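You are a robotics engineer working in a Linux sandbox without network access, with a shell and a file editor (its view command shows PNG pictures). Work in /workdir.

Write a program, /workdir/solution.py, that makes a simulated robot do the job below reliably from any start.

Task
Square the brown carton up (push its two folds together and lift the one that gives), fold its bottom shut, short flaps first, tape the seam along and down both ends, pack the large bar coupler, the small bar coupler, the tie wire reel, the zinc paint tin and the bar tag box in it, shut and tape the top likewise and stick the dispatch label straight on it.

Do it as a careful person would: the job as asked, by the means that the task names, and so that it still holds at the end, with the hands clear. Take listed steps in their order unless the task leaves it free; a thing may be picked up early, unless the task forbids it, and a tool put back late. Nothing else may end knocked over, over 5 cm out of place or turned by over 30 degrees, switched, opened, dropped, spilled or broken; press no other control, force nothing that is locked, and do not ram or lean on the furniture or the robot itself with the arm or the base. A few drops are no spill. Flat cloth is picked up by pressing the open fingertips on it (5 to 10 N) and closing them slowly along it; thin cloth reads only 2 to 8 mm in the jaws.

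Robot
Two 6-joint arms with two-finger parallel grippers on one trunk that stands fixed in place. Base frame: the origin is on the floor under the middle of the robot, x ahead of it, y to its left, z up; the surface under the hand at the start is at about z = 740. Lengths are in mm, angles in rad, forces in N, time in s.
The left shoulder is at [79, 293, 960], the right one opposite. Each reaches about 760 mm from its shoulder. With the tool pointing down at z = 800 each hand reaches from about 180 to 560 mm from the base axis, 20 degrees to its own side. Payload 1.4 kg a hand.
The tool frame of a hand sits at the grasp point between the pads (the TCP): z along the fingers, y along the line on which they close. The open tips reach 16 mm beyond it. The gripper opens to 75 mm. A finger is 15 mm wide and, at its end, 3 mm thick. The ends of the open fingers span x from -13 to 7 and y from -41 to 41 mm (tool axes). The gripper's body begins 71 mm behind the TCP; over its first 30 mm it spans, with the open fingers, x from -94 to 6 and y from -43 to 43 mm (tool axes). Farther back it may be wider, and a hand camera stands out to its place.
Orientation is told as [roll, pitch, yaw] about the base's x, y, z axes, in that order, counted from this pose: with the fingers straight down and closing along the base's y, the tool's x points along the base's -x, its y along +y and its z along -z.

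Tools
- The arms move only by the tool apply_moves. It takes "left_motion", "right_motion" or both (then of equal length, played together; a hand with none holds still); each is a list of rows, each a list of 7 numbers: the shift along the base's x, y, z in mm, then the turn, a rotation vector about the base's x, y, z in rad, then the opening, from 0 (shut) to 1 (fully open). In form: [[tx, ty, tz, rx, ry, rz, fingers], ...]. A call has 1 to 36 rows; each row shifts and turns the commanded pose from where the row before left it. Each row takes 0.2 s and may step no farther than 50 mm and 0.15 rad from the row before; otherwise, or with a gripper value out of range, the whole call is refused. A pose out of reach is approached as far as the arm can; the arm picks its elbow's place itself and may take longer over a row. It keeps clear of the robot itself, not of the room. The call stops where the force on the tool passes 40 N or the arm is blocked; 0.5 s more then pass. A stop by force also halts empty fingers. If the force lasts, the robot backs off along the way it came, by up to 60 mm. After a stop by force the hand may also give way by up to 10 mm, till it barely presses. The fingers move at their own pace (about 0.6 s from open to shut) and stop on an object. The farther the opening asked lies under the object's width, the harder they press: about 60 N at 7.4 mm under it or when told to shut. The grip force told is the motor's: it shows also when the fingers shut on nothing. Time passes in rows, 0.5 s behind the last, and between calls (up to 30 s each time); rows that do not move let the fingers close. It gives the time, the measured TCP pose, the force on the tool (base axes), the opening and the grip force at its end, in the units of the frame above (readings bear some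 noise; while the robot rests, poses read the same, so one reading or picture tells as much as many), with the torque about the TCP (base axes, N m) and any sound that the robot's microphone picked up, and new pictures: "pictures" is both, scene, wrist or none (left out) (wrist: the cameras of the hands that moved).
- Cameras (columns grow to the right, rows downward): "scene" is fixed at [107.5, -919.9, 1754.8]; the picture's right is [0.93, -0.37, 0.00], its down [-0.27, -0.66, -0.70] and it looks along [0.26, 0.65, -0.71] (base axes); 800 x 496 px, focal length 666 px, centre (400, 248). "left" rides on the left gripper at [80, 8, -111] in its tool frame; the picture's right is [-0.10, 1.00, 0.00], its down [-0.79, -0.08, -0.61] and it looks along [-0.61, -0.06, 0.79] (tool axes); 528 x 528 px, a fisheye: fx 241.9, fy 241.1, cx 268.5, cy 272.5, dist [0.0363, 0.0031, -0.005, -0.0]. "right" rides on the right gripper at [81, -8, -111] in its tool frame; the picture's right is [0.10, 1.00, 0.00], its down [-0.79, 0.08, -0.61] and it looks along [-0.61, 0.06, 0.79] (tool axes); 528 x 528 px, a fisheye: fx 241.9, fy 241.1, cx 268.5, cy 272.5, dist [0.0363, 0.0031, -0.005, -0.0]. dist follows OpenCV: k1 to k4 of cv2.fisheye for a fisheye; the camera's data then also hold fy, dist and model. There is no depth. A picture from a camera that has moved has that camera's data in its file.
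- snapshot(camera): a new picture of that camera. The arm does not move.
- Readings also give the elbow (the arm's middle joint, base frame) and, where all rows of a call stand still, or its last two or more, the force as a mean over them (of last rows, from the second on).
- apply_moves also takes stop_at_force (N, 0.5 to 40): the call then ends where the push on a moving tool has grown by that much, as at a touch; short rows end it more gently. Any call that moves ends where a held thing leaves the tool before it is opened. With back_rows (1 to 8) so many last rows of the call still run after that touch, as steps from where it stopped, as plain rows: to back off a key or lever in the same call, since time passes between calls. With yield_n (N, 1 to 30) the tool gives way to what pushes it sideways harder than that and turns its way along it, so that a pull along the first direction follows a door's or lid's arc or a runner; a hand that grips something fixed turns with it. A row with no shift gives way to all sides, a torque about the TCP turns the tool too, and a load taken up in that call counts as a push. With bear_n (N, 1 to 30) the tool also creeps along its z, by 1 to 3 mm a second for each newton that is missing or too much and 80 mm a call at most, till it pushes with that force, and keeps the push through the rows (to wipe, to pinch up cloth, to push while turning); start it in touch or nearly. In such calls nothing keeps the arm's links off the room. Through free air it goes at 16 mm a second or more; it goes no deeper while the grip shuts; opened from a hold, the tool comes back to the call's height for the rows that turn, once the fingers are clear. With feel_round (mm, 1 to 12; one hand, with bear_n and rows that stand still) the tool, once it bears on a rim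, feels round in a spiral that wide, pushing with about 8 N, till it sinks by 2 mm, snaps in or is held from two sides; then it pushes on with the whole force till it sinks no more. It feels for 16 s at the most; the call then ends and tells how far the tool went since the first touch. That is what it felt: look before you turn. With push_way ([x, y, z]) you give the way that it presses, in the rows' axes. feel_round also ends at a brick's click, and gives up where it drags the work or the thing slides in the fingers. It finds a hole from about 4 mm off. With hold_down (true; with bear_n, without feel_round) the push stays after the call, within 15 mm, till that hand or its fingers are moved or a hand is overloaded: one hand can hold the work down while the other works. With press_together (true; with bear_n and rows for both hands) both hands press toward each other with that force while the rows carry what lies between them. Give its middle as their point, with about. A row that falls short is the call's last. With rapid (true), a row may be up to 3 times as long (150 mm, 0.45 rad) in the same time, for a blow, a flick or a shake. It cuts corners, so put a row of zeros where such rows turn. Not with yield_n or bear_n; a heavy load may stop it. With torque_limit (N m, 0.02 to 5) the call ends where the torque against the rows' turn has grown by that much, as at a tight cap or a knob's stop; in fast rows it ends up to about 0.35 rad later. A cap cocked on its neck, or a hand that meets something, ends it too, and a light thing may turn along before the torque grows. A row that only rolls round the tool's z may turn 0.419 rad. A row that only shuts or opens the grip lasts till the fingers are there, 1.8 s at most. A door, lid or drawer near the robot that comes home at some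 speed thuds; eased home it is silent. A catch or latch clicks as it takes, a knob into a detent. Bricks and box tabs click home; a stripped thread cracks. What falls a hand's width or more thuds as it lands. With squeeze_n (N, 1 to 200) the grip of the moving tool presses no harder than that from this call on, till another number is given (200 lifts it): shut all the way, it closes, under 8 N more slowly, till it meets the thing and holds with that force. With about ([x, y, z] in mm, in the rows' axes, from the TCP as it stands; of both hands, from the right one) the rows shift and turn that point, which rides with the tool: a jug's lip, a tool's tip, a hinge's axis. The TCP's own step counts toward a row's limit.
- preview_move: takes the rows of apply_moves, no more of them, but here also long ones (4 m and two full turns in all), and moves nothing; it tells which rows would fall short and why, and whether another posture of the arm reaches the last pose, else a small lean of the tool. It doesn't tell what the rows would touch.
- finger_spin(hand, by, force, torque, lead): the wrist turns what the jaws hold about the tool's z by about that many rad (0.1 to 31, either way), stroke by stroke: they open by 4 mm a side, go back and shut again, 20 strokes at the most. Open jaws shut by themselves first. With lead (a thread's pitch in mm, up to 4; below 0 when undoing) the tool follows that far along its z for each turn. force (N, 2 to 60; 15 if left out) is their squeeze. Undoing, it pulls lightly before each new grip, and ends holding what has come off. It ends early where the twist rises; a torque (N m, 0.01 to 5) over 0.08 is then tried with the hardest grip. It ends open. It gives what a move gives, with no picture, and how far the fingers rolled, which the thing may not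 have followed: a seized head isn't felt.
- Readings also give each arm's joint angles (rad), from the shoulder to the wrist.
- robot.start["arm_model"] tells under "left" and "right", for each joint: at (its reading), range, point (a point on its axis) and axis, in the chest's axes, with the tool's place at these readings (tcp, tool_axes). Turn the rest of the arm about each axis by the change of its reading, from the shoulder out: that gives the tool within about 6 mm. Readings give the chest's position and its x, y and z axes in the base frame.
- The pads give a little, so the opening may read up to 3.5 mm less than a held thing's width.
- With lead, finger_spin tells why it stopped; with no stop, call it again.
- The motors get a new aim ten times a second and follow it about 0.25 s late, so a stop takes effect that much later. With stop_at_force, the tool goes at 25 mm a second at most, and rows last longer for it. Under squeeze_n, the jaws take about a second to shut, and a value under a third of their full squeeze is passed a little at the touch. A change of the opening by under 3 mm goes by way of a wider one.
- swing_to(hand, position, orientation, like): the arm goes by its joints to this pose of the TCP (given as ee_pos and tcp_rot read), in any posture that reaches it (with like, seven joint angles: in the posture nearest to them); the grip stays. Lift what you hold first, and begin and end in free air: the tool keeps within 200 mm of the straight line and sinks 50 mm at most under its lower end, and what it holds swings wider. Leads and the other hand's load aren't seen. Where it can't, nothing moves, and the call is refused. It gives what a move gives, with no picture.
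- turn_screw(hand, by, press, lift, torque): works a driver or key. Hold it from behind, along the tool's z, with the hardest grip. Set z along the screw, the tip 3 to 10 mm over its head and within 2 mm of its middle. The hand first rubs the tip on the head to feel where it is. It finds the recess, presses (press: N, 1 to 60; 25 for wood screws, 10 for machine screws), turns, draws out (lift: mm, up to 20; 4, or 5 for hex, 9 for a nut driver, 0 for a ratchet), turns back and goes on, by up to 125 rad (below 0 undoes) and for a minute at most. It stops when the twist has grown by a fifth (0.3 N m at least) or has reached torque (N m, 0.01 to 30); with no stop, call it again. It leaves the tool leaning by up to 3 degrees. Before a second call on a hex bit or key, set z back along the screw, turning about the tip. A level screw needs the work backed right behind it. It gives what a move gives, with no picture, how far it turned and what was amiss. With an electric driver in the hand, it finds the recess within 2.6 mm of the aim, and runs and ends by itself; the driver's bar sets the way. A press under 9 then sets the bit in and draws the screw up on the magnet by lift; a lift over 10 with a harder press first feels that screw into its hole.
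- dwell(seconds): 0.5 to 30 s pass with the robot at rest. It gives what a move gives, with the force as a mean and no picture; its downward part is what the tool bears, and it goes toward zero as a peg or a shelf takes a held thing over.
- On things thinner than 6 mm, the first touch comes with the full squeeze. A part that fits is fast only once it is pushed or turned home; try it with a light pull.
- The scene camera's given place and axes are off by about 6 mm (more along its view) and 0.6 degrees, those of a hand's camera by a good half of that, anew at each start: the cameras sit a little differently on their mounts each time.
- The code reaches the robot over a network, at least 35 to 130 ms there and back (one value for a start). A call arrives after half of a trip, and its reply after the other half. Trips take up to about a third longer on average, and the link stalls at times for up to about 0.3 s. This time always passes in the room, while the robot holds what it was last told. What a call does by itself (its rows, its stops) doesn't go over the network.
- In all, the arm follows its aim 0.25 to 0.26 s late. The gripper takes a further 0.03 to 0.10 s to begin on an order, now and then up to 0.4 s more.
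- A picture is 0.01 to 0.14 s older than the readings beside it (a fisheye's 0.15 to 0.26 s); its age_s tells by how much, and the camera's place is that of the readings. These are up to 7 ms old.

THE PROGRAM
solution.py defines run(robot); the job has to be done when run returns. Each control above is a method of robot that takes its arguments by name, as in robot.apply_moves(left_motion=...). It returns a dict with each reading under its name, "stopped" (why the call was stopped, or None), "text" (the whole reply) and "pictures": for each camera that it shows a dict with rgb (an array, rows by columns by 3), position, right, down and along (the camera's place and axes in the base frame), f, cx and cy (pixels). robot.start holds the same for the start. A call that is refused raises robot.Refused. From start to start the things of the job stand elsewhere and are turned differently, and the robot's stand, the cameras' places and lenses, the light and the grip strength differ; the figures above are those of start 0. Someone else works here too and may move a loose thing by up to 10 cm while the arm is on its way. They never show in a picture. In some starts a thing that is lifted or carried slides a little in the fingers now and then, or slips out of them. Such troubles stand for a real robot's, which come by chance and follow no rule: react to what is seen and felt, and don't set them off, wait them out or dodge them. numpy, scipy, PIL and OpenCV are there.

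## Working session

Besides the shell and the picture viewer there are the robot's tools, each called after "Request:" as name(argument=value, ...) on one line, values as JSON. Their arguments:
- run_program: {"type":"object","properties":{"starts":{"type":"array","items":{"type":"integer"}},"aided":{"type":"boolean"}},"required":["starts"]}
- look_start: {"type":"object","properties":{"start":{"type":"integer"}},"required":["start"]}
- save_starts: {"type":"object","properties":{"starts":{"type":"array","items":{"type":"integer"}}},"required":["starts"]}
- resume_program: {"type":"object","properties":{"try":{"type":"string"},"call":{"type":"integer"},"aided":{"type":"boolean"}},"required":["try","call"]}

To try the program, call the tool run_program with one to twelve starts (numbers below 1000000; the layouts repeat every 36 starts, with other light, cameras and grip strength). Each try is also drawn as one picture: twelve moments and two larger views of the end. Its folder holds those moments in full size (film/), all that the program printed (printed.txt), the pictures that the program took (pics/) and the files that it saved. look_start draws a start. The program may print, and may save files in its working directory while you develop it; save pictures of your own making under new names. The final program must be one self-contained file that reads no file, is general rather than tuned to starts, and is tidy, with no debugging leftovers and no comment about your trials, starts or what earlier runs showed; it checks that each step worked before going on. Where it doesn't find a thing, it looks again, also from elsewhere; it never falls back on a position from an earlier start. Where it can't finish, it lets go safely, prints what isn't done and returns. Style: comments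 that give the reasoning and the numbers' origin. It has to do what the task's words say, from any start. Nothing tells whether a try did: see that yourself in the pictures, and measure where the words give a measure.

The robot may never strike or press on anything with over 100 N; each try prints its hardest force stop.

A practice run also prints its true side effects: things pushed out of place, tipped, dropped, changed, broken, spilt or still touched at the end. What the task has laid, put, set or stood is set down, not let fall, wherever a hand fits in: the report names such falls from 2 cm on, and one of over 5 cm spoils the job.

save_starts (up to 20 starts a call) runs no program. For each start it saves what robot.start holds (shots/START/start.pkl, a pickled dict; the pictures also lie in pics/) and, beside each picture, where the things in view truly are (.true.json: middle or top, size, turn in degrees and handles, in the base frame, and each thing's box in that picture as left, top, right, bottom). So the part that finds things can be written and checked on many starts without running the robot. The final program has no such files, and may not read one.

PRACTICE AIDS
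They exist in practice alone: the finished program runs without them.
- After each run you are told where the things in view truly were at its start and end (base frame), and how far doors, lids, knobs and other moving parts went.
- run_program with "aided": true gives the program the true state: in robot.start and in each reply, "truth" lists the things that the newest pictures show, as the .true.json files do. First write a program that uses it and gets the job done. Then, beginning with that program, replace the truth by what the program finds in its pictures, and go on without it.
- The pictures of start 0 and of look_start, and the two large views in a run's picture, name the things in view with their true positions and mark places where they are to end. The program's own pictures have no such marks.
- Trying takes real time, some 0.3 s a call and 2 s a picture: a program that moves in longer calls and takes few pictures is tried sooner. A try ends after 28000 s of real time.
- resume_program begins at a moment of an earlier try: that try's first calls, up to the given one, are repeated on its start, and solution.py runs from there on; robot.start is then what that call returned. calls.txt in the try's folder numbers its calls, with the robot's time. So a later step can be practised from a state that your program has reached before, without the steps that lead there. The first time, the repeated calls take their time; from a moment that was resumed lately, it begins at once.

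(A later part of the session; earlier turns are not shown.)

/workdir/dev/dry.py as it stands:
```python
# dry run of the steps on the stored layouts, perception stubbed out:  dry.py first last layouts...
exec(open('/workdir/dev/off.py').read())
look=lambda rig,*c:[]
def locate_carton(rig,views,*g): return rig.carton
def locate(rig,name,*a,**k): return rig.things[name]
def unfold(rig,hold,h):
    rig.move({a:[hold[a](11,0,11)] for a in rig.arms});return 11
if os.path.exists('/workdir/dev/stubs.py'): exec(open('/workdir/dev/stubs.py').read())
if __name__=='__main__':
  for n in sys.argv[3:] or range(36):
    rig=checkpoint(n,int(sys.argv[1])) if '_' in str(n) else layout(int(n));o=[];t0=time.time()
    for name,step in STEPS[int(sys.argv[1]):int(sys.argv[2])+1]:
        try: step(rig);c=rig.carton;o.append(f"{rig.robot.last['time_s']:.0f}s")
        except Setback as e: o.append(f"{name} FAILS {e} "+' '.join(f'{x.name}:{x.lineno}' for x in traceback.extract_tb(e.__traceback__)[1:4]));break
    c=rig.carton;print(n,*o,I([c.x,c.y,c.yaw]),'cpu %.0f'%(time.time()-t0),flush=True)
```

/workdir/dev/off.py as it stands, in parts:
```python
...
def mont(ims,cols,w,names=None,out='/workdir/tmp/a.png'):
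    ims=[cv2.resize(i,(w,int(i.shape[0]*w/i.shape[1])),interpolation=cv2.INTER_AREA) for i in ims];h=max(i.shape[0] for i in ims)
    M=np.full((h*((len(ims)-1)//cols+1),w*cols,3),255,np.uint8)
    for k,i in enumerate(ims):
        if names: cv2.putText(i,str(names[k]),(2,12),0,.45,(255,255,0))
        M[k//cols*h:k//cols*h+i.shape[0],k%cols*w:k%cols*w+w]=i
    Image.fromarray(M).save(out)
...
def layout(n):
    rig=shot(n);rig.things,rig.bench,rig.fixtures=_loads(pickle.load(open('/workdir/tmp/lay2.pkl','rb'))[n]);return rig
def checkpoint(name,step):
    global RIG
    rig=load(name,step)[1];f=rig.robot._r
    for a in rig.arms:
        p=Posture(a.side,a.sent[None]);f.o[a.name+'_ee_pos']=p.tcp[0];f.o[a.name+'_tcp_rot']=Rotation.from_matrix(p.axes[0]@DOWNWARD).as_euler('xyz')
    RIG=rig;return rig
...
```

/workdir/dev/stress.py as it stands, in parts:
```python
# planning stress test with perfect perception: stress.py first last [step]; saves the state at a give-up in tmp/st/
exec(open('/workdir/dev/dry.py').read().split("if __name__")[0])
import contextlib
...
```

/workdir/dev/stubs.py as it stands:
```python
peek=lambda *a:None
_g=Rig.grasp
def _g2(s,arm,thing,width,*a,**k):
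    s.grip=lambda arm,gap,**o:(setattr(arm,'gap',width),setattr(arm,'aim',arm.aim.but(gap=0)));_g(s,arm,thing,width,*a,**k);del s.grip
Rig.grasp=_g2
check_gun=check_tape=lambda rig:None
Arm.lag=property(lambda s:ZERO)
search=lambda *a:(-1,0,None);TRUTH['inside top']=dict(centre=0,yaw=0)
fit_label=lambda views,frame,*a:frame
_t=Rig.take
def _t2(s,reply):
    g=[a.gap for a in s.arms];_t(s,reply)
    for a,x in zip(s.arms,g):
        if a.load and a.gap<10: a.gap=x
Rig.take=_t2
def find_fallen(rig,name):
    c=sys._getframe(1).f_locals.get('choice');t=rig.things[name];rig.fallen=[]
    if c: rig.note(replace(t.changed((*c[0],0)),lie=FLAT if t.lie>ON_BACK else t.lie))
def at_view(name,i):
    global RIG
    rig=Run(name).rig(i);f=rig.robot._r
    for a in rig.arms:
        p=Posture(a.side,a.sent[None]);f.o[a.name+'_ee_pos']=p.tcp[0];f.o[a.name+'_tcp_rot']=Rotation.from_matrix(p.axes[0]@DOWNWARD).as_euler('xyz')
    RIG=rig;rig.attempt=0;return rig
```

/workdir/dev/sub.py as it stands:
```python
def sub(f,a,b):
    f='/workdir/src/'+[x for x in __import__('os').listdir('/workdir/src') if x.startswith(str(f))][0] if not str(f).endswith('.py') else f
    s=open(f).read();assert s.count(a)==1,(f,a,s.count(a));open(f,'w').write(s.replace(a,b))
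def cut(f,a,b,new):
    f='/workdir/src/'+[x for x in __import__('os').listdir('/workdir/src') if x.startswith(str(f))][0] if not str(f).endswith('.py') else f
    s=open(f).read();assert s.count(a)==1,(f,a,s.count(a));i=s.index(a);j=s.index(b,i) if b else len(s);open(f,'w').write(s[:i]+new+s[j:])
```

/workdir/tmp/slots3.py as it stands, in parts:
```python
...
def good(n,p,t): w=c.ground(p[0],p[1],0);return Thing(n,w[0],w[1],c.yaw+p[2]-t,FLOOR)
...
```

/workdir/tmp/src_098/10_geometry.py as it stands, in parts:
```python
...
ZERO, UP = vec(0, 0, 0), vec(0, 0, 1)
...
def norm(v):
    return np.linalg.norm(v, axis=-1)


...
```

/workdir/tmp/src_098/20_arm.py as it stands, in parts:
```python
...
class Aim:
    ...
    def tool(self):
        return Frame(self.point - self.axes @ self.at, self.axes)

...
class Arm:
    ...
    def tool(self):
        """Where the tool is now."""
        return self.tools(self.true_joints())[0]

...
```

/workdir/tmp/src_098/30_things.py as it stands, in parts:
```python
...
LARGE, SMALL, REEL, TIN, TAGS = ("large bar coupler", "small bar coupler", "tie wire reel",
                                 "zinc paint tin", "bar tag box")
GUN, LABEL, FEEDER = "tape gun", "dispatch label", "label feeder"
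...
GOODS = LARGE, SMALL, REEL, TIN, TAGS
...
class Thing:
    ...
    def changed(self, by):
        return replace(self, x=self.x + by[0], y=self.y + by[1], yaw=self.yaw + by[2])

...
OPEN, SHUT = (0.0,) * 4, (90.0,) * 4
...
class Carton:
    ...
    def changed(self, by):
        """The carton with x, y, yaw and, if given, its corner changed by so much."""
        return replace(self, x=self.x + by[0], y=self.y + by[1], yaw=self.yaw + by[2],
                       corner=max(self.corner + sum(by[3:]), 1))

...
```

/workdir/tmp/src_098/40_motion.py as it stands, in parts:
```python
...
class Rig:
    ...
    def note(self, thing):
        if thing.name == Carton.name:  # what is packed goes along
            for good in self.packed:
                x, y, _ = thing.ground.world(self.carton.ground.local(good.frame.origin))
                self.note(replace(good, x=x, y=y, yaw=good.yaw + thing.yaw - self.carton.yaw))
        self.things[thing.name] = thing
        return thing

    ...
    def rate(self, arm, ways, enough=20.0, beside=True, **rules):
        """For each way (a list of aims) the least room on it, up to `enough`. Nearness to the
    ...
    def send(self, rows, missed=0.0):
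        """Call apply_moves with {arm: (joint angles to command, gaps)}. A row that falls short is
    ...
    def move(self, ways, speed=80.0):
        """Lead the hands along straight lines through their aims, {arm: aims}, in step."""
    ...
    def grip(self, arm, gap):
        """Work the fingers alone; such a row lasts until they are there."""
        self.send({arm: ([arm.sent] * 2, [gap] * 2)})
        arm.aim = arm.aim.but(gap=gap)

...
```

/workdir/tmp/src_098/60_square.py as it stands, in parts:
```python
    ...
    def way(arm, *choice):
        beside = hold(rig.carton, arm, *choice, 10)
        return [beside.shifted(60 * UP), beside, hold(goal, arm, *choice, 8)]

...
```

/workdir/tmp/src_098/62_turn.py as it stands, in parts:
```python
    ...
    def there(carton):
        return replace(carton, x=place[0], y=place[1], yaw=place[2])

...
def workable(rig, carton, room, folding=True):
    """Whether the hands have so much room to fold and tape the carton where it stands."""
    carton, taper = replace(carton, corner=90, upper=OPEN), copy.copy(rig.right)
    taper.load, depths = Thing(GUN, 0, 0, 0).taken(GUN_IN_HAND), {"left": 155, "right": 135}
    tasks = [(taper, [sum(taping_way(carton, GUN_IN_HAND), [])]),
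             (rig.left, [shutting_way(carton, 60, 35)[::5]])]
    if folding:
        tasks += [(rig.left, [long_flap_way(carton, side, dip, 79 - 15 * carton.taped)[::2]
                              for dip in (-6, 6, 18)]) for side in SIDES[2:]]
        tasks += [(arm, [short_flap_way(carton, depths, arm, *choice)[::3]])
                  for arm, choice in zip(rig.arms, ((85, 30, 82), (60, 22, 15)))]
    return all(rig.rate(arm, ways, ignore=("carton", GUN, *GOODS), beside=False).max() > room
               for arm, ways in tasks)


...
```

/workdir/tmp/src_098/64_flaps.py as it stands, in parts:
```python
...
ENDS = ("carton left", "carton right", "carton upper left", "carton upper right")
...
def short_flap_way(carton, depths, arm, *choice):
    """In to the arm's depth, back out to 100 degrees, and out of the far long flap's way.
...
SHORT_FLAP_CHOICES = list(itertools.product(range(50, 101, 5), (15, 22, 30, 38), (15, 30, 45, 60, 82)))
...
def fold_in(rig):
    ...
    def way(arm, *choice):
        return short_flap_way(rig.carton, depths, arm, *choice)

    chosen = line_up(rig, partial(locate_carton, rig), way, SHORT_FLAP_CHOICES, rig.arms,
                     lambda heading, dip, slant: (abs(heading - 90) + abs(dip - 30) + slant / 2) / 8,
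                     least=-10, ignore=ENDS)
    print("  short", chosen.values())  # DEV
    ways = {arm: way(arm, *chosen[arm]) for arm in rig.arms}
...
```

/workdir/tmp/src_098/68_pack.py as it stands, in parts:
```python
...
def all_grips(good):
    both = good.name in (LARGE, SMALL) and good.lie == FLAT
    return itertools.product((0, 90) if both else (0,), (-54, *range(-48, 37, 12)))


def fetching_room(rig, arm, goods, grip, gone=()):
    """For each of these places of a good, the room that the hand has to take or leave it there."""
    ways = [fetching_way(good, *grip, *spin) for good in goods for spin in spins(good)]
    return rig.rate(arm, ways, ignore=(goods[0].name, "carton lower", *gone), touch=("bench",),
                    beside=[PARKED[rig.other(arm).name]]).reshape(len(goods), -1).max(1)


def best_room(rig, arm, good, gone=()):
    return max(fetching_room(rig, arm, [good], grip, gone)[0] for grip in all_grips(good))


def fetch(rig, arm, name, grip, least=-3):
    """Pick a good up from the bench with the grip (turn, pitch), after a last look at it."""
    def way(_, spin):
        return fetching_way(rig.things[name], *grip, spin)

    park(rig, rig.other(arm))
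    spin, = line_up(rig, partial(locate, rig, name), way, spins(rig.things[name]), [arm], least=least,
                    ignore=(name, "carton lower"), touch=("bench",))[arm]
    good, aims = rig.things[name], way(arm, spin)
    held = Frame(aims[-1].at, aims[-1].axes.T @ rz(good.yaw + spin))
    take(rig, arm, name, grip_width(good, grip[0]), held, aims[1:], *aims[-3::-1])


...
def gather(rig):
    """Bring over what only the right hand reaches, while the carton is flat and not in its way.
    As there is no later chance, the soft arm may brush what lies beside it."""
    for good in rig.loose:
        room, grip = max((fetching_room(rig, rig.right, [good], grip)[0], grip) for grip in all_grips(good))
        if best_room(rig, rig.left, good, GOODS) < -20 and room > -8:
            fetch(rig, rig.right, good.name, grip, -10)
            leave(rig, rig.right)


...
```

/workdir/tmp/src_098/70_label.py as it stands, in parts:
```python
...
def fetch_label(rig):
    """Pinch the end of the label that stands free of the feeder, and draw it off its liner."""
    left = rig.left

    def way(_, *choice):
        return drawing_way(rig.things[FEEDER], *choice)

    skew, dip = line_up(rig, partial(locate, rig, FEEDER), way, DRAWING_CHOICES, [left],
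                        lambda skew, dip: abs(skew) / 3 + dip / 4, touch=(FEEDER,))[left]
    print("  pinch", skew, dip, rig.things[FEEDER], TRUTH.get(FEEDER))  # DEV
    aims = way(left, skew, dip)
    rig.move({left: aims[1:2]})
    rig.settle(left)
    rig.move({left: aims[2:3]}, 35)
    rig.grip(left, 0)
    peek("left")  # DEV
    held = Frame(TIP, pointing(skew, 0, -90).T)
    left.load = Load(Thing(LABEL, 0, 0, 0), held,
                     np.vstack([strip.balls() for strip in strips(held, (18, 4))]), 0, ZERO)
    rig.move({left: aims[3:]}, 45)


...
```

View /workdir/tmp/a.png

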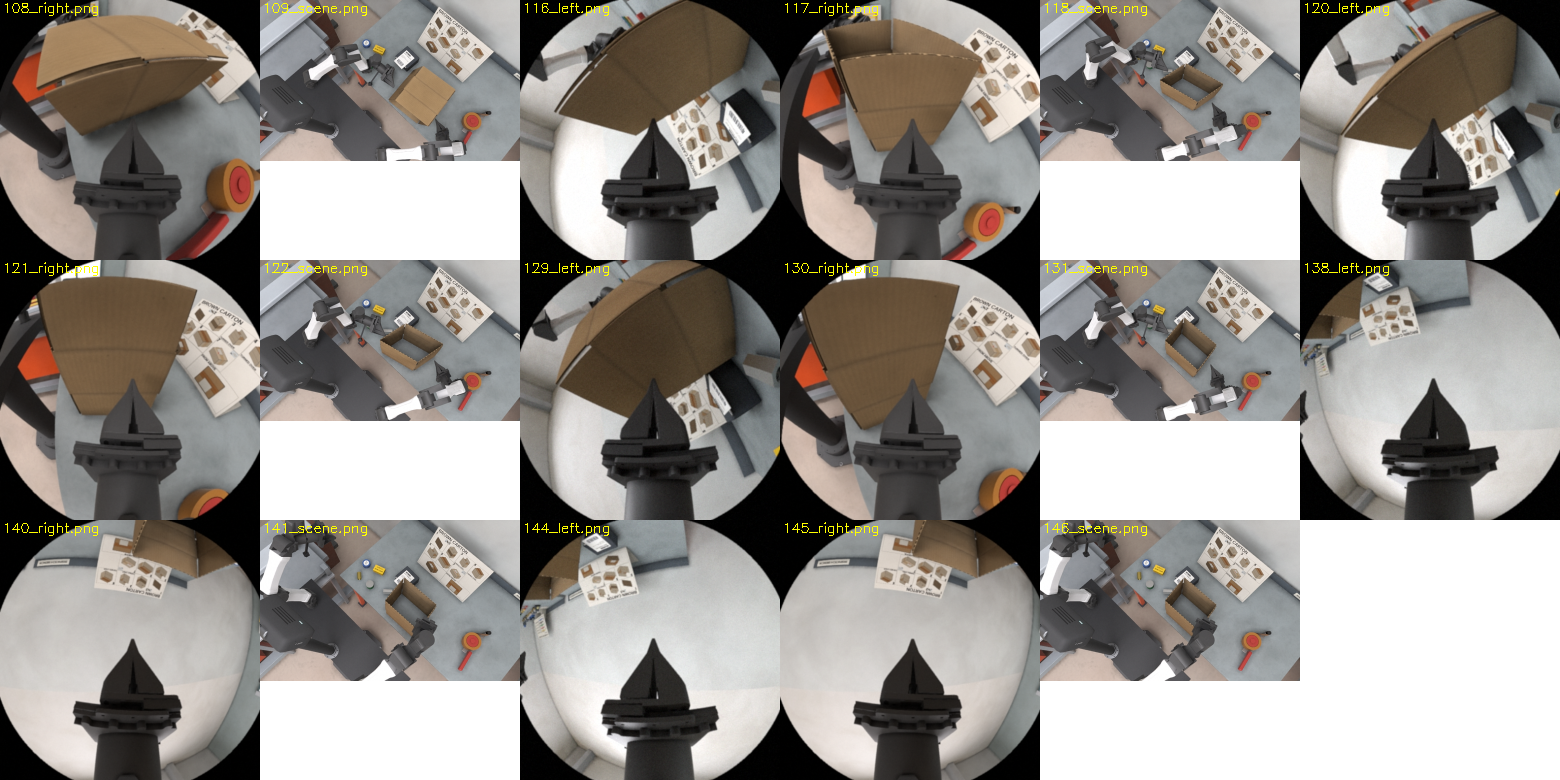

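```bash
cd /workdir; cat > tmp/t1.py <<'E'
__name__='x'
exec(open('/workdir/dev/dry.py').read())
rig=layout(28)
for k,v in rig.things.items(): print(k,I([v.x,v.y,v.yaw]))
g0=rig.things[REEL]
for dx,dy in [(0,0),(5,0),(10,0),(0,5),(0,10),(5,5),(-5,0),(0,-5),(0,-20),(0,-40),(-30,-30)]:
    g=g0.changed((dx,dy,0)); rig.note(g)
    print((dx,dy),I([best_room(rig,rig.left,g,GOODS)]),[ (gr[1],I(fetching_room(rig,rig.right,[g],gr))) for gr in all_grips(g)][:6], I([best_room(rig,rig.right,g,(FEEDER,)),best_room(rig,rig.right,g,("carton",)),best_room(rig,rig.right,g,("carton",FEEDER))]))
print('all layouts')
for n in range(36):
    rig=layout(n)
    for g in rig.loose:
        l=best_room(rig,rig.left,g,GOODS)
        if l<3: print(n,g.name,I([g.x,g.y,l,best_room(rig,rig.right,g)]))
E
time python3 tmp/t1.py; grep -n "apply\|swing" runs/100_start100/calls.txt | sed -n 15,50p | tr '\n' ';'; ls runs/100_start100/film
```

```text
carton 510,-230,0
tape gun 469,-601,10
label feeder 681,71,180
bar tag box 532,242,145
tie wire reel 686,-37,-177
zinc paint tin 645,239,-82
small bar coupler 352,221,123
large bar coupler 549,44,188
(0, 0) -267 [(-54, '8'), (-48, '-9'), (-36, '-557'), (-24, '-1043'), (-12, '-1586'), (0, '-1448')] 8,8,9
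(5, 0) -305 [(-54, '1'), (-48, '-192'), (-36, '-599'), (-24, '-1089'), (-12, '-1635'), (0, '-1497')] 5,1,9
(10, 0) -344 [(-54, '1'), (-48, '-231'), (-36, '-641'), (-24, '-1135'), (-12, '-1685'), (0, '-1547')] 9,1,9
(0, 5) -247 [(-54, '4'), (-48, '-107'), (-36, '-575'), (-24, '-1063'), (-12, '-1607'), (0, '-1466')] 7,4,9
(0, 10) -227 [(-54, '-0'), (-48, '-188'), (-36, '-594'), (-24, '-1083'), (-12, '-1628'), (0, '-1484')] 5,-0,9
(5, 5) -285 [(-54, '-4'), (-48, '-209'), (-36, '-617'), (-24, '-1109'), (-12, '-1656'), (0, '-1515')] 5,-4,9
(-5, 0) -230 [(-54, '9'), (-48, '-3'), (-36, '-516'), (-24, '-998'), (-12, '-1537'), (0, '-1398')] 9,9,10
(0, -5) -288 [(-54, '9'), (-48, '2'), (-36, '-539'), (-24, '-1024'), (-12, '-1565'), (0, '-1430')] 9,9,9
(0, -20) -353 [(-54, '9'), (-48, '3'), (-36, '-488'), (-24, '-969'), (-12, '-1506'), (0, '-1380')] 9,11,11
(0, -40) -445 [(-54, '9'), (-48, '2'), (-36, '-424'), (-24, '-900'), (-12, '-1432'), (0, '-1318')] 9,11,11
(-30, -30) -127 [(-54, '9'), (-48, '4'), (-36, '-213'), (-24, '-669'), (-12, '-1180'), (0, '-1059')] 9,11,11
all layouts
16 bar tag box 641,193,-228,-1737
16 tie wire reel 701,-44,-417,4
18 bar tag box 599,-149,-192,7
28 tie wire reel 686,-37,-267,8
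45:45 73.4 s apply_moves;46:46 74.6 s apply_moves;47:47 75.3 s apply_moves;48:48 76.1 s apply_moves;49:49 77.5 s apply_moves;50:50 78.4 s apply_moves;51:51 80.8 s apply_moves;52:52 84.4 s apply_moves;56:56 89.2 s apply_moves;62:62 96.3 s apply_moves;65:65 105.8 s apply_moves;68:68 113.0 s apply_moves;69:69 117.8 s apply_moves;73:73 120.5 s apply_moves;74:74 122.0 s apply_moves;75:75 123.2 s apply_moves;76:76 124.0 s apply_moves;77:77 124.7 s apply_moves;78:78 126.7 s apply_moves;79:79 128.7 s apply_moves;80:80 130.8 s apply_moves;81:81 138.2 s apply_moves;82:82 142.9 s apply_moves;83:83 147.2 s apply_moves;84:84 150.7 s apply_moves;88:88 157.7 s apply_moves;92:92 159.4 s apply_moves;93:93 161.9 s apply_moves;94:94 166.4 s apply_moves;95:95 170.5 s apply_moves;99:99 180.6 s apply_moves;103:103 186.7 s apply_moves;104:104 191.2 s apply_moves;105:105 194.0 s apply_moves;106:106 196.2 s apply_moves;107:107 198.8 s apply_moves;00_0s.png
01_69s.png
02_158s.png
03_248s.png
04_393s.png
05_431s.png
06_515s.png
07_606s.png
08_663s.png
09_696s.png
10_723s.png
11_744s.png
real	0m35.478s
user	0m34.604s
sys	0m0.600s
```

```bash
cd /workdir; cat > tmp/t2.py <<'E'
exec(open('/workdir/dev/off.py').read())
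fs=sorted(glob.glob('runs/100_start100/pics/*.png'),key=lambda f:int(os.path.basename(f).split('_')[0]))
print([os.path.basename(f)[:-4] for f in fs[:70]])
fs=[f for f in fs if 48<=int(os.path.basename(f).split('_')[0])<=85]
mont([np.array(Image.open(f).convert('RGB')) for f in fs[:18]],6,260,[os.path.basename(f) for f in fs])
E
python3 tmp/t2.py; ls runs/100_start93/pics | sort -n | tail -150 | tr '\n' ' ' | sed 's/[0-9]*_[a-z]*.json //g'; wc -l runs/100_start93/calls.txt
```

```text
['000_scene', '000_left', '000_right', '001_scene', '002_left', '003_right', '005_left', '006_right', '009_left', '010_right', '012_left', '013_right', '016_left', '017_right', '018_scene', '020_left', '021_right', '024_left', '025_right', '027_left', '028_right', '031_left', '032_right', '034_left', '035_right', '038_left', '039_right', '040_scene', '045_right', '047_left', '048_scene', '050_left', '051_scene', '062_left', '063_right', '064_scene', '066_left', '067_scene', '068_scene', '069_left', '070_right', '073_left', '074_scene', '077_left', '078_scene', '082_left', '083_right', '084_scene', '100_left', '101_right', '102_scene', '104_left', '105_right', '106_scene', '112_left', '113_right', '114_scene', '117_left', '118_right', '119_scene', '126_left', '127_scene', '136_left', '137_right', '138_scene', '140_left', '141_scene', '149_left', '150_right', '151_scene']
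573_scene.png 575_left.png 576_scene.png 579_left.png 580_right.png 581_scene.png 583_left.png 585_left.png 586_scene.png 588_left.png 589_scene.png 591_left.png 592_scene.png 594_left.png 595_scene.png 597_left.png 598_scene.png 600_left.png 601_scene.png 603_left.png 604_scene.png 608_left.png 609_right.png 610_scene.png 612_left.png 614_left.png 615_scene.png 617_left.png 618_scene.png 620_left.png 621_scene.png 623_left.png 624_scene.png 626_left.png 627_scene.png 629_left.png 630_scene.png 632_left.png 633_scene.png 637_left.png 638_right.png 639_scene.png 641_left.png 643_left.png 644_scene.png 646_left.png 647_scene.png 649_left.png 650_scene.png 652_left.png 653_scene.png 655_left.png 656_scene.png 658_left.png 659_scene.png 661_left.png 662_scene.png 666_left.png 667_right.png 668_scene.png 670_left.png 672_left.png 673_scene.png 675_left.png 676_scene.png 678_left.png 679_scene.png 681_left.png 682_scene.png 684_left.png 685_scene.png 687_left.png 688_scene.png 690_left.png 691_scene.png 659 runs/100_start93/calls.txt
```

View /workdir/tmp/a.png

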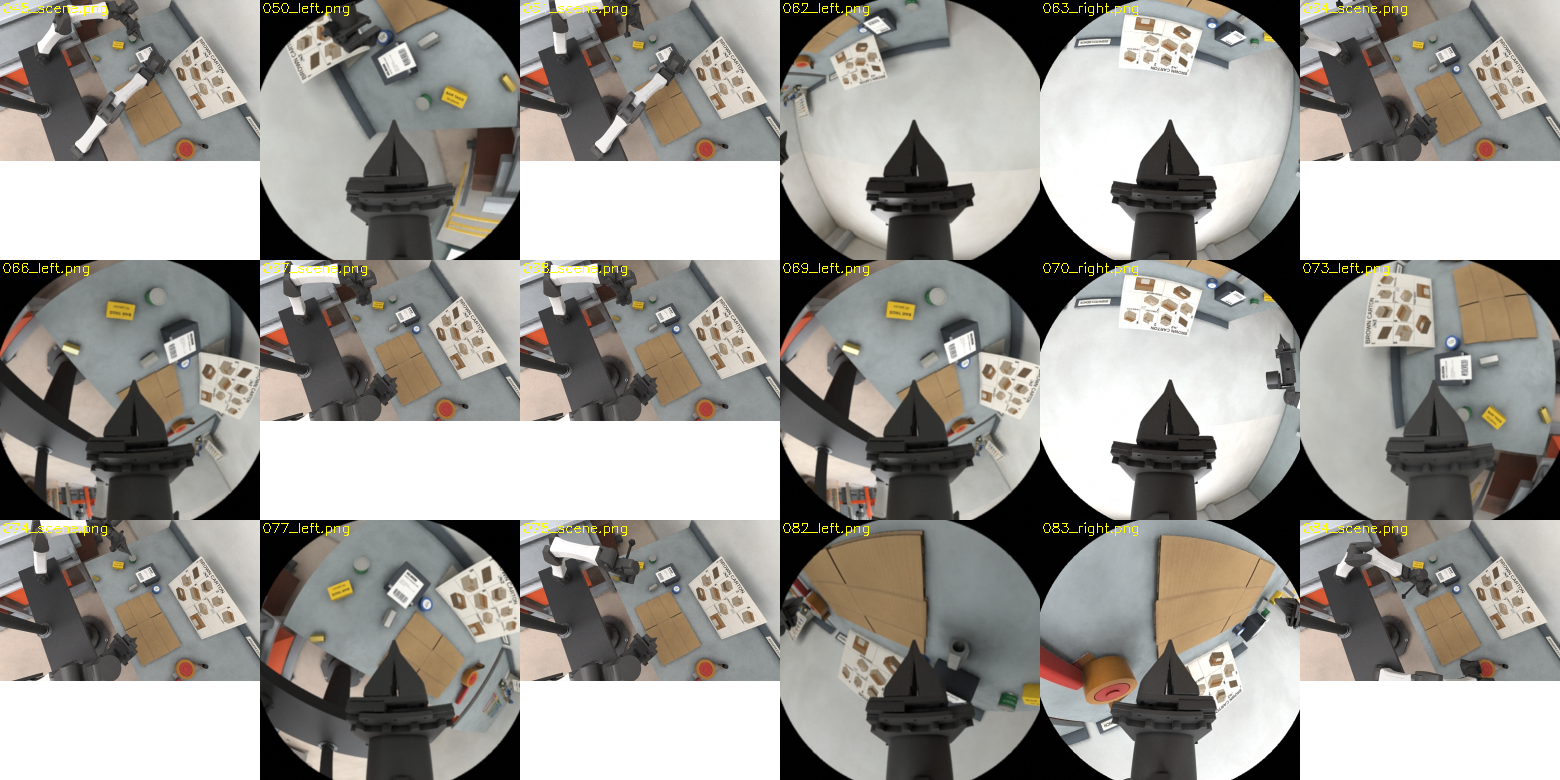

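```bash
cd /workdir; cat > tmp/t2.py <<'E'
exec(open('/workdir/dev/off.py').read())
fs=sorted(glob.glob('runs/100_start93/pics/*.png'),key=lambda f:int(os.path.basename(f).split('_')[0]))
fs=[f for f in fs if 468<=int(os.path.basename(f).split('_')[0])<=500]
mont([np.array(Image.open(f).convert('RGB')) for f in fs[:15]],5,310,[os.path.basename(f) for f in fs])
E
python3 tmp/t2.py; sed -n 430,470p runs/100_start93/calls.txt | tr '\n' ';'; grep -n "def locate" -A32 src/57_survey* | head -60; grep -n "FEEDER" src/* | grep -v 70_ | cut -c1-170
```

```text
430 859.0 s apply_moves;431 866.4 s apply_moves;432 872.5 s apply_moves;433 878.2 s apply_moves;434 879.0 s apply_moves;435 881.4 s apply_moves;436 882.6 s apply_moves;437 885.2 s apply_moves;438 885.3 s snapshot;439 885.4 s snapshot;440 886.2 s snapshot;441 893.0 s apply_moves;442 893.1 s snapshot;443 893.2 s snapshot;444 895.9 s apply_moves;445 896.0 s snapshot;446 896.0 s snapshot;447 900.3 s apply_moves;448 900.3 s snapshot;449 902.1 s apply_moves;450 902.9 s apply_moves;451 903.6 s apply_moves;452 905.2 s apply_moves;453 906.2 s apply_moves;454 907.0 s apply_moves;455 909.0 s apply_moves;456 909.9 s swing_to;457 910.6 s swing_to;458 914.2 s apply_moves;459 914.3 s snapshot;460 914.4 s snapshot;461 914.5 s snapshot;462 918.6 s apply_moves;463 918.7 s snapshot;464 925.5 s apply_moves;465 925.7 s snapshot;466 925.7 s snapshot;467 927.4 s apply_moves;468 927.5 s snapshot;469 927.6 s snapshot;470 929.7 s apply_moves;128:def locate(rig, name, views, reach=140, *guesses):
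129-    """Find a thing where it was last seen or, as someone may move it by 100 mm, around there."""
130-    for turn, more in enumerate((0, 0, 100, 100, 300, 600, 600)):
131-        tries = guesses or (any_way_up(rig.things[name]) if more else [rig.things[name]])
132-        merit, _, thing = max((search(rig, views, guess, reach + more) for guess in tries),
133-                              key=lambda find: (find[0] > 0, find[1]))
134-        if merit > 0:
135-            return rig.note(thing)
136-        thing = (thing, tries[0])[turn % 2]
137-        views = look_afresh(rig, thing.frame.world(thing.centre))
138-    raise Setback(f"the {name} is not to be seen")
139-
140-
141-def find_fallen(rig, name):
142-    """A thing that has slipped may lie any way up: on the bench, in the carton or on top of it."""
143-    known, feet, views = rig.things[name], [BENCH], look(rig, "scene", "left", "right")
144-    if name in GOODS and rig.carton.lower == SHUT and apart(known, rig.carton) < 220:
145-        feet.append(FLOOR)
146-        views += look_afresh(rig, rig.carton.ground(0, 0, 20), UP, rig.right)[:1]
147-    if name == GUN and rig.carton.upper == SHUT and apart(known, rig.carton) < 320:
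148-        feet.append(rig.carton.frame(0, 0, LONG_RIM + CARD / 2)[2])
149-    for reach in (300, 40):  # roughly at first, then from close by
150-        views += look_afresh(rig, known.frame.world(known.centre))[:1]
151-        known = locate(rig, name, views, reach, *any_way_up(*[replace(known, foot=foot) for foot in feet]))
152-    rig.fallen = [other for other in rig.fallen if other != name]
153-
154-
155-def review_goods(rig):
156-    """After a mishap with one good, the others may not be where they were either."""
157-    others = [good for good in rig.loose if good.name not in rig.fallen]
158-    views = others and look_afresh(rig, np.mean([good.frame.origin for good in others], 0))
159-    for name in PLAINEST_FIRST:
160-        if name in rig.fallen:
--
240:def locate_carton(rig, views, *guesses):
241-    """Fit the carton to the hands' views and the scene: as it is known, or as one of the guesses."""
242-    views, guesses = views + look(rig, "scene"), [rig.carton, *guesses]
243-    for turn in (0, 35, -35, 0):
244-        carton, quality = max((match_carton(rig, views, guess) for guess in guesses),
245-                              key=lambda pair: pair[1])
246-        if quality > 0.7:
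247-            return rig.note(carton)
248-        if quality > 0.45:
249-            rig.note(carton)
250-        guesses.append(carton.changed((0, 0, turn)))
251-        views = look_afresh(rig, rig.carton.frame.origin)
252-    raise Setback("the carton does not look as it should")
253-
254-
255-def survey(rig):
256-    """Calibrate, then find the bench and all that is on it."""
257-    views = look(rig, "scene", "left", "right")
258-    calibrate(rig, views)
259-    rig.bench, rig.fixtures = find_bench(rig, views), find_board(rig, views)
260-    for name in (GUN, FEEDER, *PLAINEST_FIRST):
261-        aside = -380 if name == GUN else 420
262-        locate(rig, name, views, 300, Thing(name, rig.carton.x, rig.carton.y + aside, 0))
src/30_things.py:60:GUN, LABEL, FEEDER = "tape gun", "dispatch label", "label feeder"
src/30_things.py:63:         TAGS: (75, 45, 30), GUN: (127, 20, 58), FEEDER: (118, 120, 75), LABEL: (114, 76, 0.4)}
src/30_things.py:75:              TAGS: [ON_SIDE, ON_END], GUN: [ON_BACK, ON_ROLL, ON_ROLLER], FEEDER: []}
src/30_things.py:130:        return [block(name, frame, SIZES[name]), label][:1 + (name == FEEDER)]
src/55_calibrate.py:122:    rig.fixtures = [block("things", Frame(BENCH * UP, np.eye(3)), (3e3, 3e3, 2 * SIZES[FEEDER][2]))]
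src/57_survey.py:6:             REEL: ("blue", "white"), FEEDER: ("black", "white"), GUN: ("red",)}
src/57_survey.py:25:    elif name == FEEDER:
src/57_survey.py:81:    yaws = {GUN: range(-180, 180, 4), FEEDER: range(90, 270, 5)}.get(
src/57_survey.py:105:                    FEEDER: (20, paper_edges)}[thing.name]
src/57_survey.py:106:    result = fit(views, lambda by: thing.changed(by).prisms()[thing.name == FEEDER:3], (5, 5, 6),
src/57_survey.py:210:    others = [prism for name, thing in rig.things.items() if name in (GUN, FEEDER)
src/57_survey.py:260:    for name in (GUN, FEEDER, *PLAINEST_FIRST):
src/62_turn.py:134:                cost += 22 * (room_around(rig, place, (FEEDER,)) < berth_for_goods(place))
```

View /workdir/tmp/a.png

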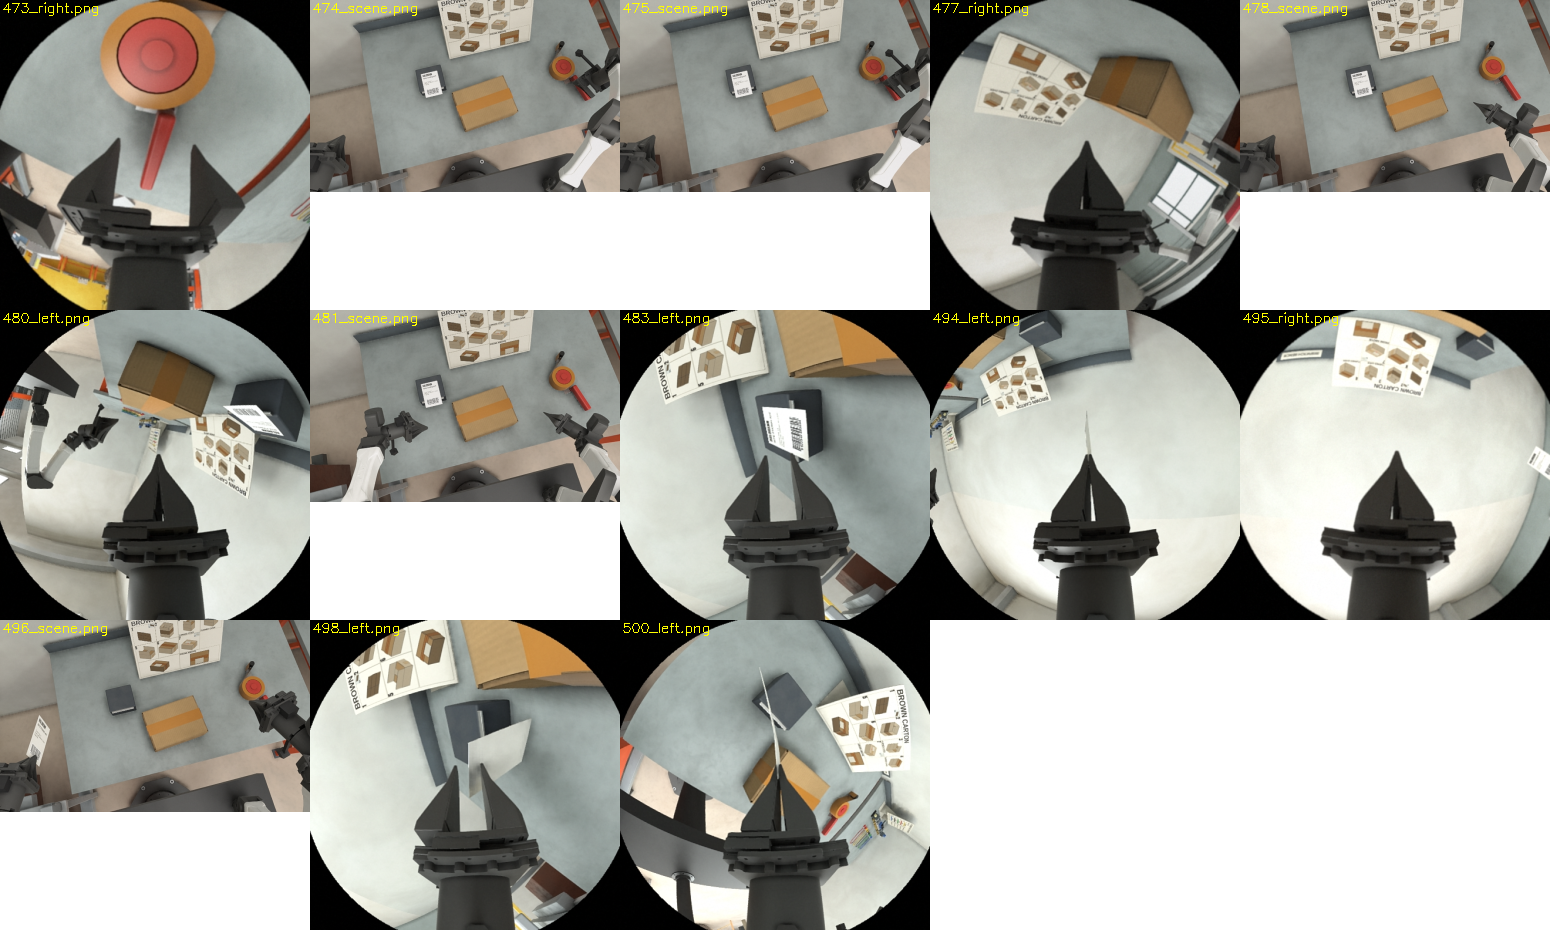

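```bash
cd /workdir; cat > tmp/e.py <<'E'
exec(open('/workdir/dev/sub.py').read())
sub(40,'''        """Work the fingers alone; such a row lasts until they are there."""
        self.send({arm: ([arm.sent] * 2, [gap] * 2)})
''','''        """Work the fingers alone; such a row lasts until they are there. A stop that has neither
        moved the hand nor cost a load was only a jolt, and the fingers go on."""
        before, fallen = arm.tool.origin, len(self.fallen)
        try:
            self.send({arm: ([arm.sent] * 2, [gap] * 2)})
        except Setback:
            if len(self.fallen) > fallen or norm(arm.tool.origin - before) > 12:
                raise
            print("A jolt has stopped the fingers; they go on.")
            self.send({arm: ([arm.sent] * 2, [gap] * 2)})
''')
sub(70,'''    rig.grip(left, 0)
    peek("left")  # DEV
    held = Frame''','''    held = Frame''')
sub(70,'''0, ZERO)
    rig.move({left: aims[3:]}, 45)''','''0, ZERO)
    rig.grip(left, 0)
    rig.move({left: aims[3:]}, 45)''')
sub(68,'''    As there is no later chance, the soft arm may brush what lies beside it."""''','''    As there is no later chance, the soft arm may brush what lies beside it, with each attempt more."""''')
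sub(68,'''< -20 and room > -8:
            fetch(rig, rig.right, good.name, grip, -10)''','''< -20 and room > -30:
            fetch(rig, rig.right, good.name, grip, -10 - 6 * rig.attempt)''')
sub(62,'''    carton, taper = replace(carton, corner=90, upper=OPEN), copy.copy(rig.right)
''','''    # With its corners over 90 degrees, the left flap swings away from the left shoulder.
    sheared = replace(carton, corner=max(carton.corner, 90), upper=OPEN)
    carton, taper = replace(sheared, corner=90), copy.copy(rig.right)
''')
sub(62,'''        tasks += [(arm, [short_flap_way(carton, depths, arm, *choice)[::3]])
                  for arm, choice in zip(rig.arms, ((85, 30, 82), (60, 22, 15)))]''','''        tasks += [(rig.left, [short_flap_way(sheared, depths, rig.left, 85, 30, 82)[::3]]),
                  (rig.right, [short_flap_way(carton, depths, rig.right, 60, 22, 15)[::3]])]''')
sub(64,'''        return short_flap_way(rig.carton, depths, arm, *choice)

    chosen = line_up''','''        return short_flap_way(rig.carton, depths, arm, *choice)

    while depths["left"] > 147 and rig.rate(left, [way(left, 85, 30, 82)[18:19]], ignore=("carton",),
                                            beside=False)[0] < 4:
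        depths["left"] -= 4  # the deepest pose is at the very end of that arm's range
    chosen = line_up''')
E
python3 tmp/e.py; cat > tmp/t1.py <<'E'
__name__='x'
exec(open('/workdir/dev/dry.py').read())
rig=checkpoint('097_start1001',3)
c0=rig.carton
for (x,y,yaw,c) in [(444,-162,1,90),(444,-162,1,98),(450,-160,0,96),(450,-160,0,90),(450,-170,0,96)]:
    rig.things['carton']=replace(c0,x=x,y=y,yaw=yaw,corner=c)
    print((x,y,yaw,c),workable(rig,rig.carton,0), [I([rig.rate(rig.left,[short_flap_way(rig.carton,{"left":d},rig.left,*ch) for ch in SHORT_FLAP_CHOICES[::7]],ignore=ENDS,beside=False).max()]) for d in (155,151,147,143)])
E
python3 tmp/t1.py & python3 dev/dry.py 1 3 28 29 | tail -12; wait; cat dev/stubs.py | head -40
```

```text
(444, -162, 1, 90) True ['6', '14', '19', '19']
(444, -162, 1, 98) False ['-114', '12', '18', '20']
(450, -160, 0, 96) False ['-205', '8', '15', '20']
(450, -160, 0, 90) False ['-165', '11', '17', '19']
(450, -170, 0, 96) False ['-260', '-145', '11', '17']
  short dict_values([(70, 30, 15), (90, 30, 82)])
  long far (0, 82)
28 46s 61s 99s 440,-137,6 cpu 10
  slide (-80, 15, -20)
  shift tie wire reel (0, 0) 340,120,-8,11
  grasp tie wire reel 56.0 of 56
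  place 10 0,440,-137,6
  swing 0,-68,0
  carry dict_values([(70, 60, 25, -180), (70, 70, 15, -90)])
  short dict_values([(70, 30, 15), (90, 30, 82)])
  long far (0, 82)
29 55s 71s 109s 440,-137,6 cpu 25
peek=lambda *a:None
_g=Rig.grasp
def _g2(s,arm,thing,width,*a,**k):
    s.grip=lambda arm,gap,**o:(setattr(arm,'gap',width),setattr(arm,'aim',arm.aim.but(gap=0)));_g(s,arm,thing,width,*a,**k);del s.grip
Rig.grasp=_g2
check_gun=check_tape=lambda rig:None
Arm.lag=property(lambda s:ZERO)
search=lambda *a:(-1,0,None);TRUTH['inside top']=dict(centre=0,yaw=0)
fit_label=lambda views,frame,*a:frame
_t=Rig.take
def _t2(s,reply):
    g=[a.gap for a in s.arms];_t(s,reply)
    for a,x in zip(s.arms,g):
        if a.load and a.gap<10: a.gap=x
Rig.take=_t2
def find_fallen(rig,name):
    c=sys._getframe(1).f_locals.get('choice');t=rig.things[name];rig.fallen=[]
    if c: rig.note(replace(t.changed((*c[0],0)),lie=FLAT if t.lie>ON_BACK else t.lie))
def at_view(name,i):
    global RIG
    rig=Run(name).rig(i);f=rig.robot._r
    for a in rig.arms:
        p=Posture(a.side,a.sent[None]);f.o[a.name+'_ee_pos']=p.tcp[0];f.o[a.name+'_tcp_rot']=Rotation.from_matrix(p.axes[0]@DOWNWARD).as_euler('xyz')
    RIG=rig;rig.attempt=0;return rig
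```

```bash
cd /workdir; cat > tmp/t2.py <<'E'
exec(open('/workdir/dev/off.py').read())
ims=[];ns=[]
for s in [91,92,94,95,96,97,98,99,102]:
    f=sorted(glob.glob(f'runs/100_start{s}/film/*.png'))[-1]
    ims.append(np.array(Image.open(f).convert('RGB')));ns.append(s)
mont(ims,3,520,ns)
E
python3 tmp/t2.py; for s in 91 92 94 95 96 97 98 99 102; do echo == $s; cat runs/100_start$s/printed.txt | cut -c1-170; done
```

```text
== 91
All done.
== 92
All done.
== 94
square the carton up: a fingertip slipped off its fold
tape the top: the tape gun has slipped out of the fingers
All done.
== 95
pack the large bar coupler: the fingers have missed the large bar coupler
pack the tie wire reel: the tie wire reel has slipped out of the fingers
pack the bar tag box: the bar tag box has slipped out of the fingers
All done.
== 96
All done.
== 97
square the carton up: a fingertip slipped off its fold
All done.
== 98
All done.
== 99
fold the top in: the carton does not look as it should
tape the top: the tape gun has slipped out of the fingers
tape the top: the right hand has no room (-573 mm at best)
All done.
== 102
pack the tie wire reel: the tie wire reel has slipped out of the fingers
pack the zinc paint tin: the zinc paint tin has slipped out of the fingers
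All done.
```

View /workdir/tmp/a.png

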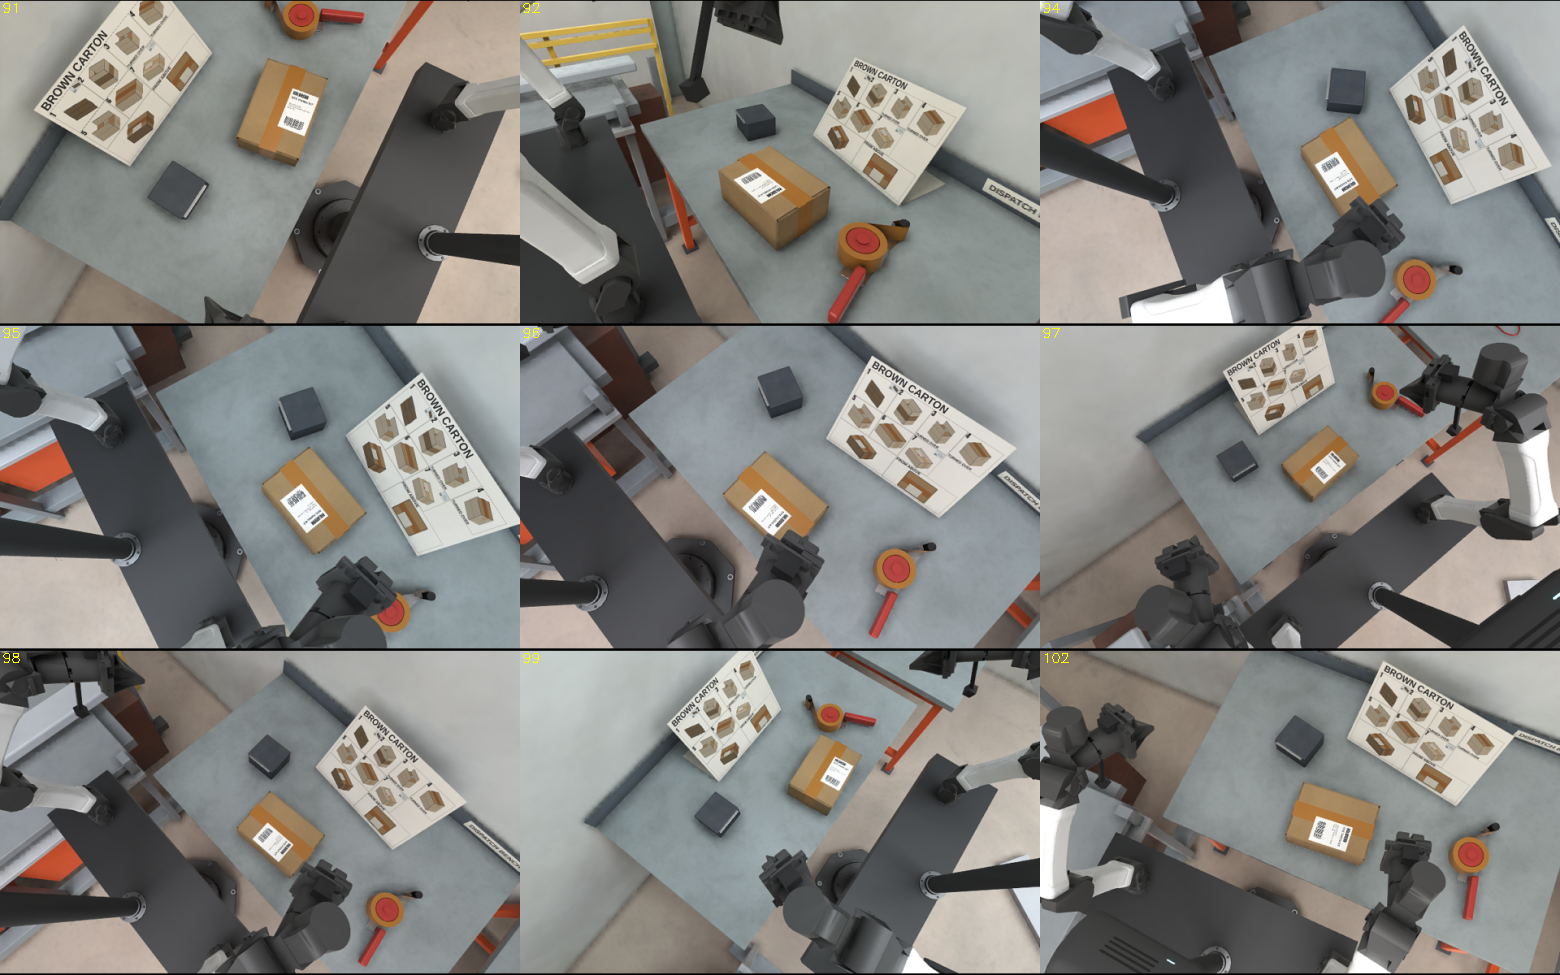

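```bash
cd /workdir; cp tmp/src_098/62_turn.py src/62_turn.py; diff -rq src tmp/src_098; cat > tmp/e.py <<'E'
exec(open('/workdir/dev/sub.py').read())
sub(64,'depths["left"] > 147 and','depths["left"] > 143 and')
E
python3 tmp/e.py; python3 dev/dry.py 1 14 31 | tail -1 & python3 dev/dry.py 1 14 2 | tail -1; wait; python3 dev/b.py final; python3 dev/unused.py; diff solution.py tmp/final_100.py; awk 'length>108' solution.py; cp solution.py tmp/final_101.py; cp -r src tmp/src_101
```

```text
Files src/40_motion.py and tmp/src_098/40_motion.py differ
Files src/64_flaps.py and tmp/src_098/64_flaps.py differ
Files src/68_pack.py and tmp/src_098/68_pack.py differ
Files src/70_label.py and tmp/src_098/70_label.py differ
2 24s 39s 75s 191s 222s 270s 320s 341s 389s 433s 469s 591s 631s 686s 460,-137,6 cpu 75
31 54s 69s 105s 221s 253s 301s 347s 393s 441s 490s 525s 645s 682s 735s 460,-137,6 cpu 87
def run 3391
local play row
local play row
undefined set()
845,854c845,846
<         """Work the fingers alone; such a row lasts until they are there. A stop that has neither
<         moved the hand nor cost a load was only a jolt, and the fingers go on."""
<         before, fallen = arm.tool.origin, len(self.fallen)
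<         try:
<             self.send({arm: ([arm.sent] * 2, [gap] * 2)})
<         except Setback:
<             if len(self.fallen) > fallen or norm(arm.tool.origin - before) > 12:
<                 raise
<             print("A jolt has stopped the fingers; they go on.")
<             self.send({arm: ([arm.sent] * 2, [gap] * 2)})
---
>         """Work the fingers alone; such a row lasts until they are there."""
>         self.send({arm: ([arm.sent] * 2, [gap] * 2)})
2343,2345d2334
<     while depths["left"] > 143 and rig.rate(left, [way(left, 85, 30, 82)[18:19]], ignore=("carton",),
<                                             beside=False)[0] < 4:
<         depths["left"] -= 4  # the deepest pose is at the very end of that arm's range
2953c2942
<     As there is no later chance, the soft arm may brush what lies beside it, with each attempt more."""
---
>     As there is no later chance, the soft arm may brush what lies beside it."""
2956,2957c2945,2946
<         if best_room(rig, rig.left, good, GOODS) < -20 and room > -30:
<             fetch(rig, rig.right, good.name, grip, -10 - 6 * rig.attempt)
---
>         if best_room(rig, rig.left, good, GOODS) < -20 and room > -8:
>             fetch(rig, rig.right, good.name, grip, -10)
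3222a3212
>     rig.grip(left, 0)
3226d3215
<     rig.grip(left, 0)
```

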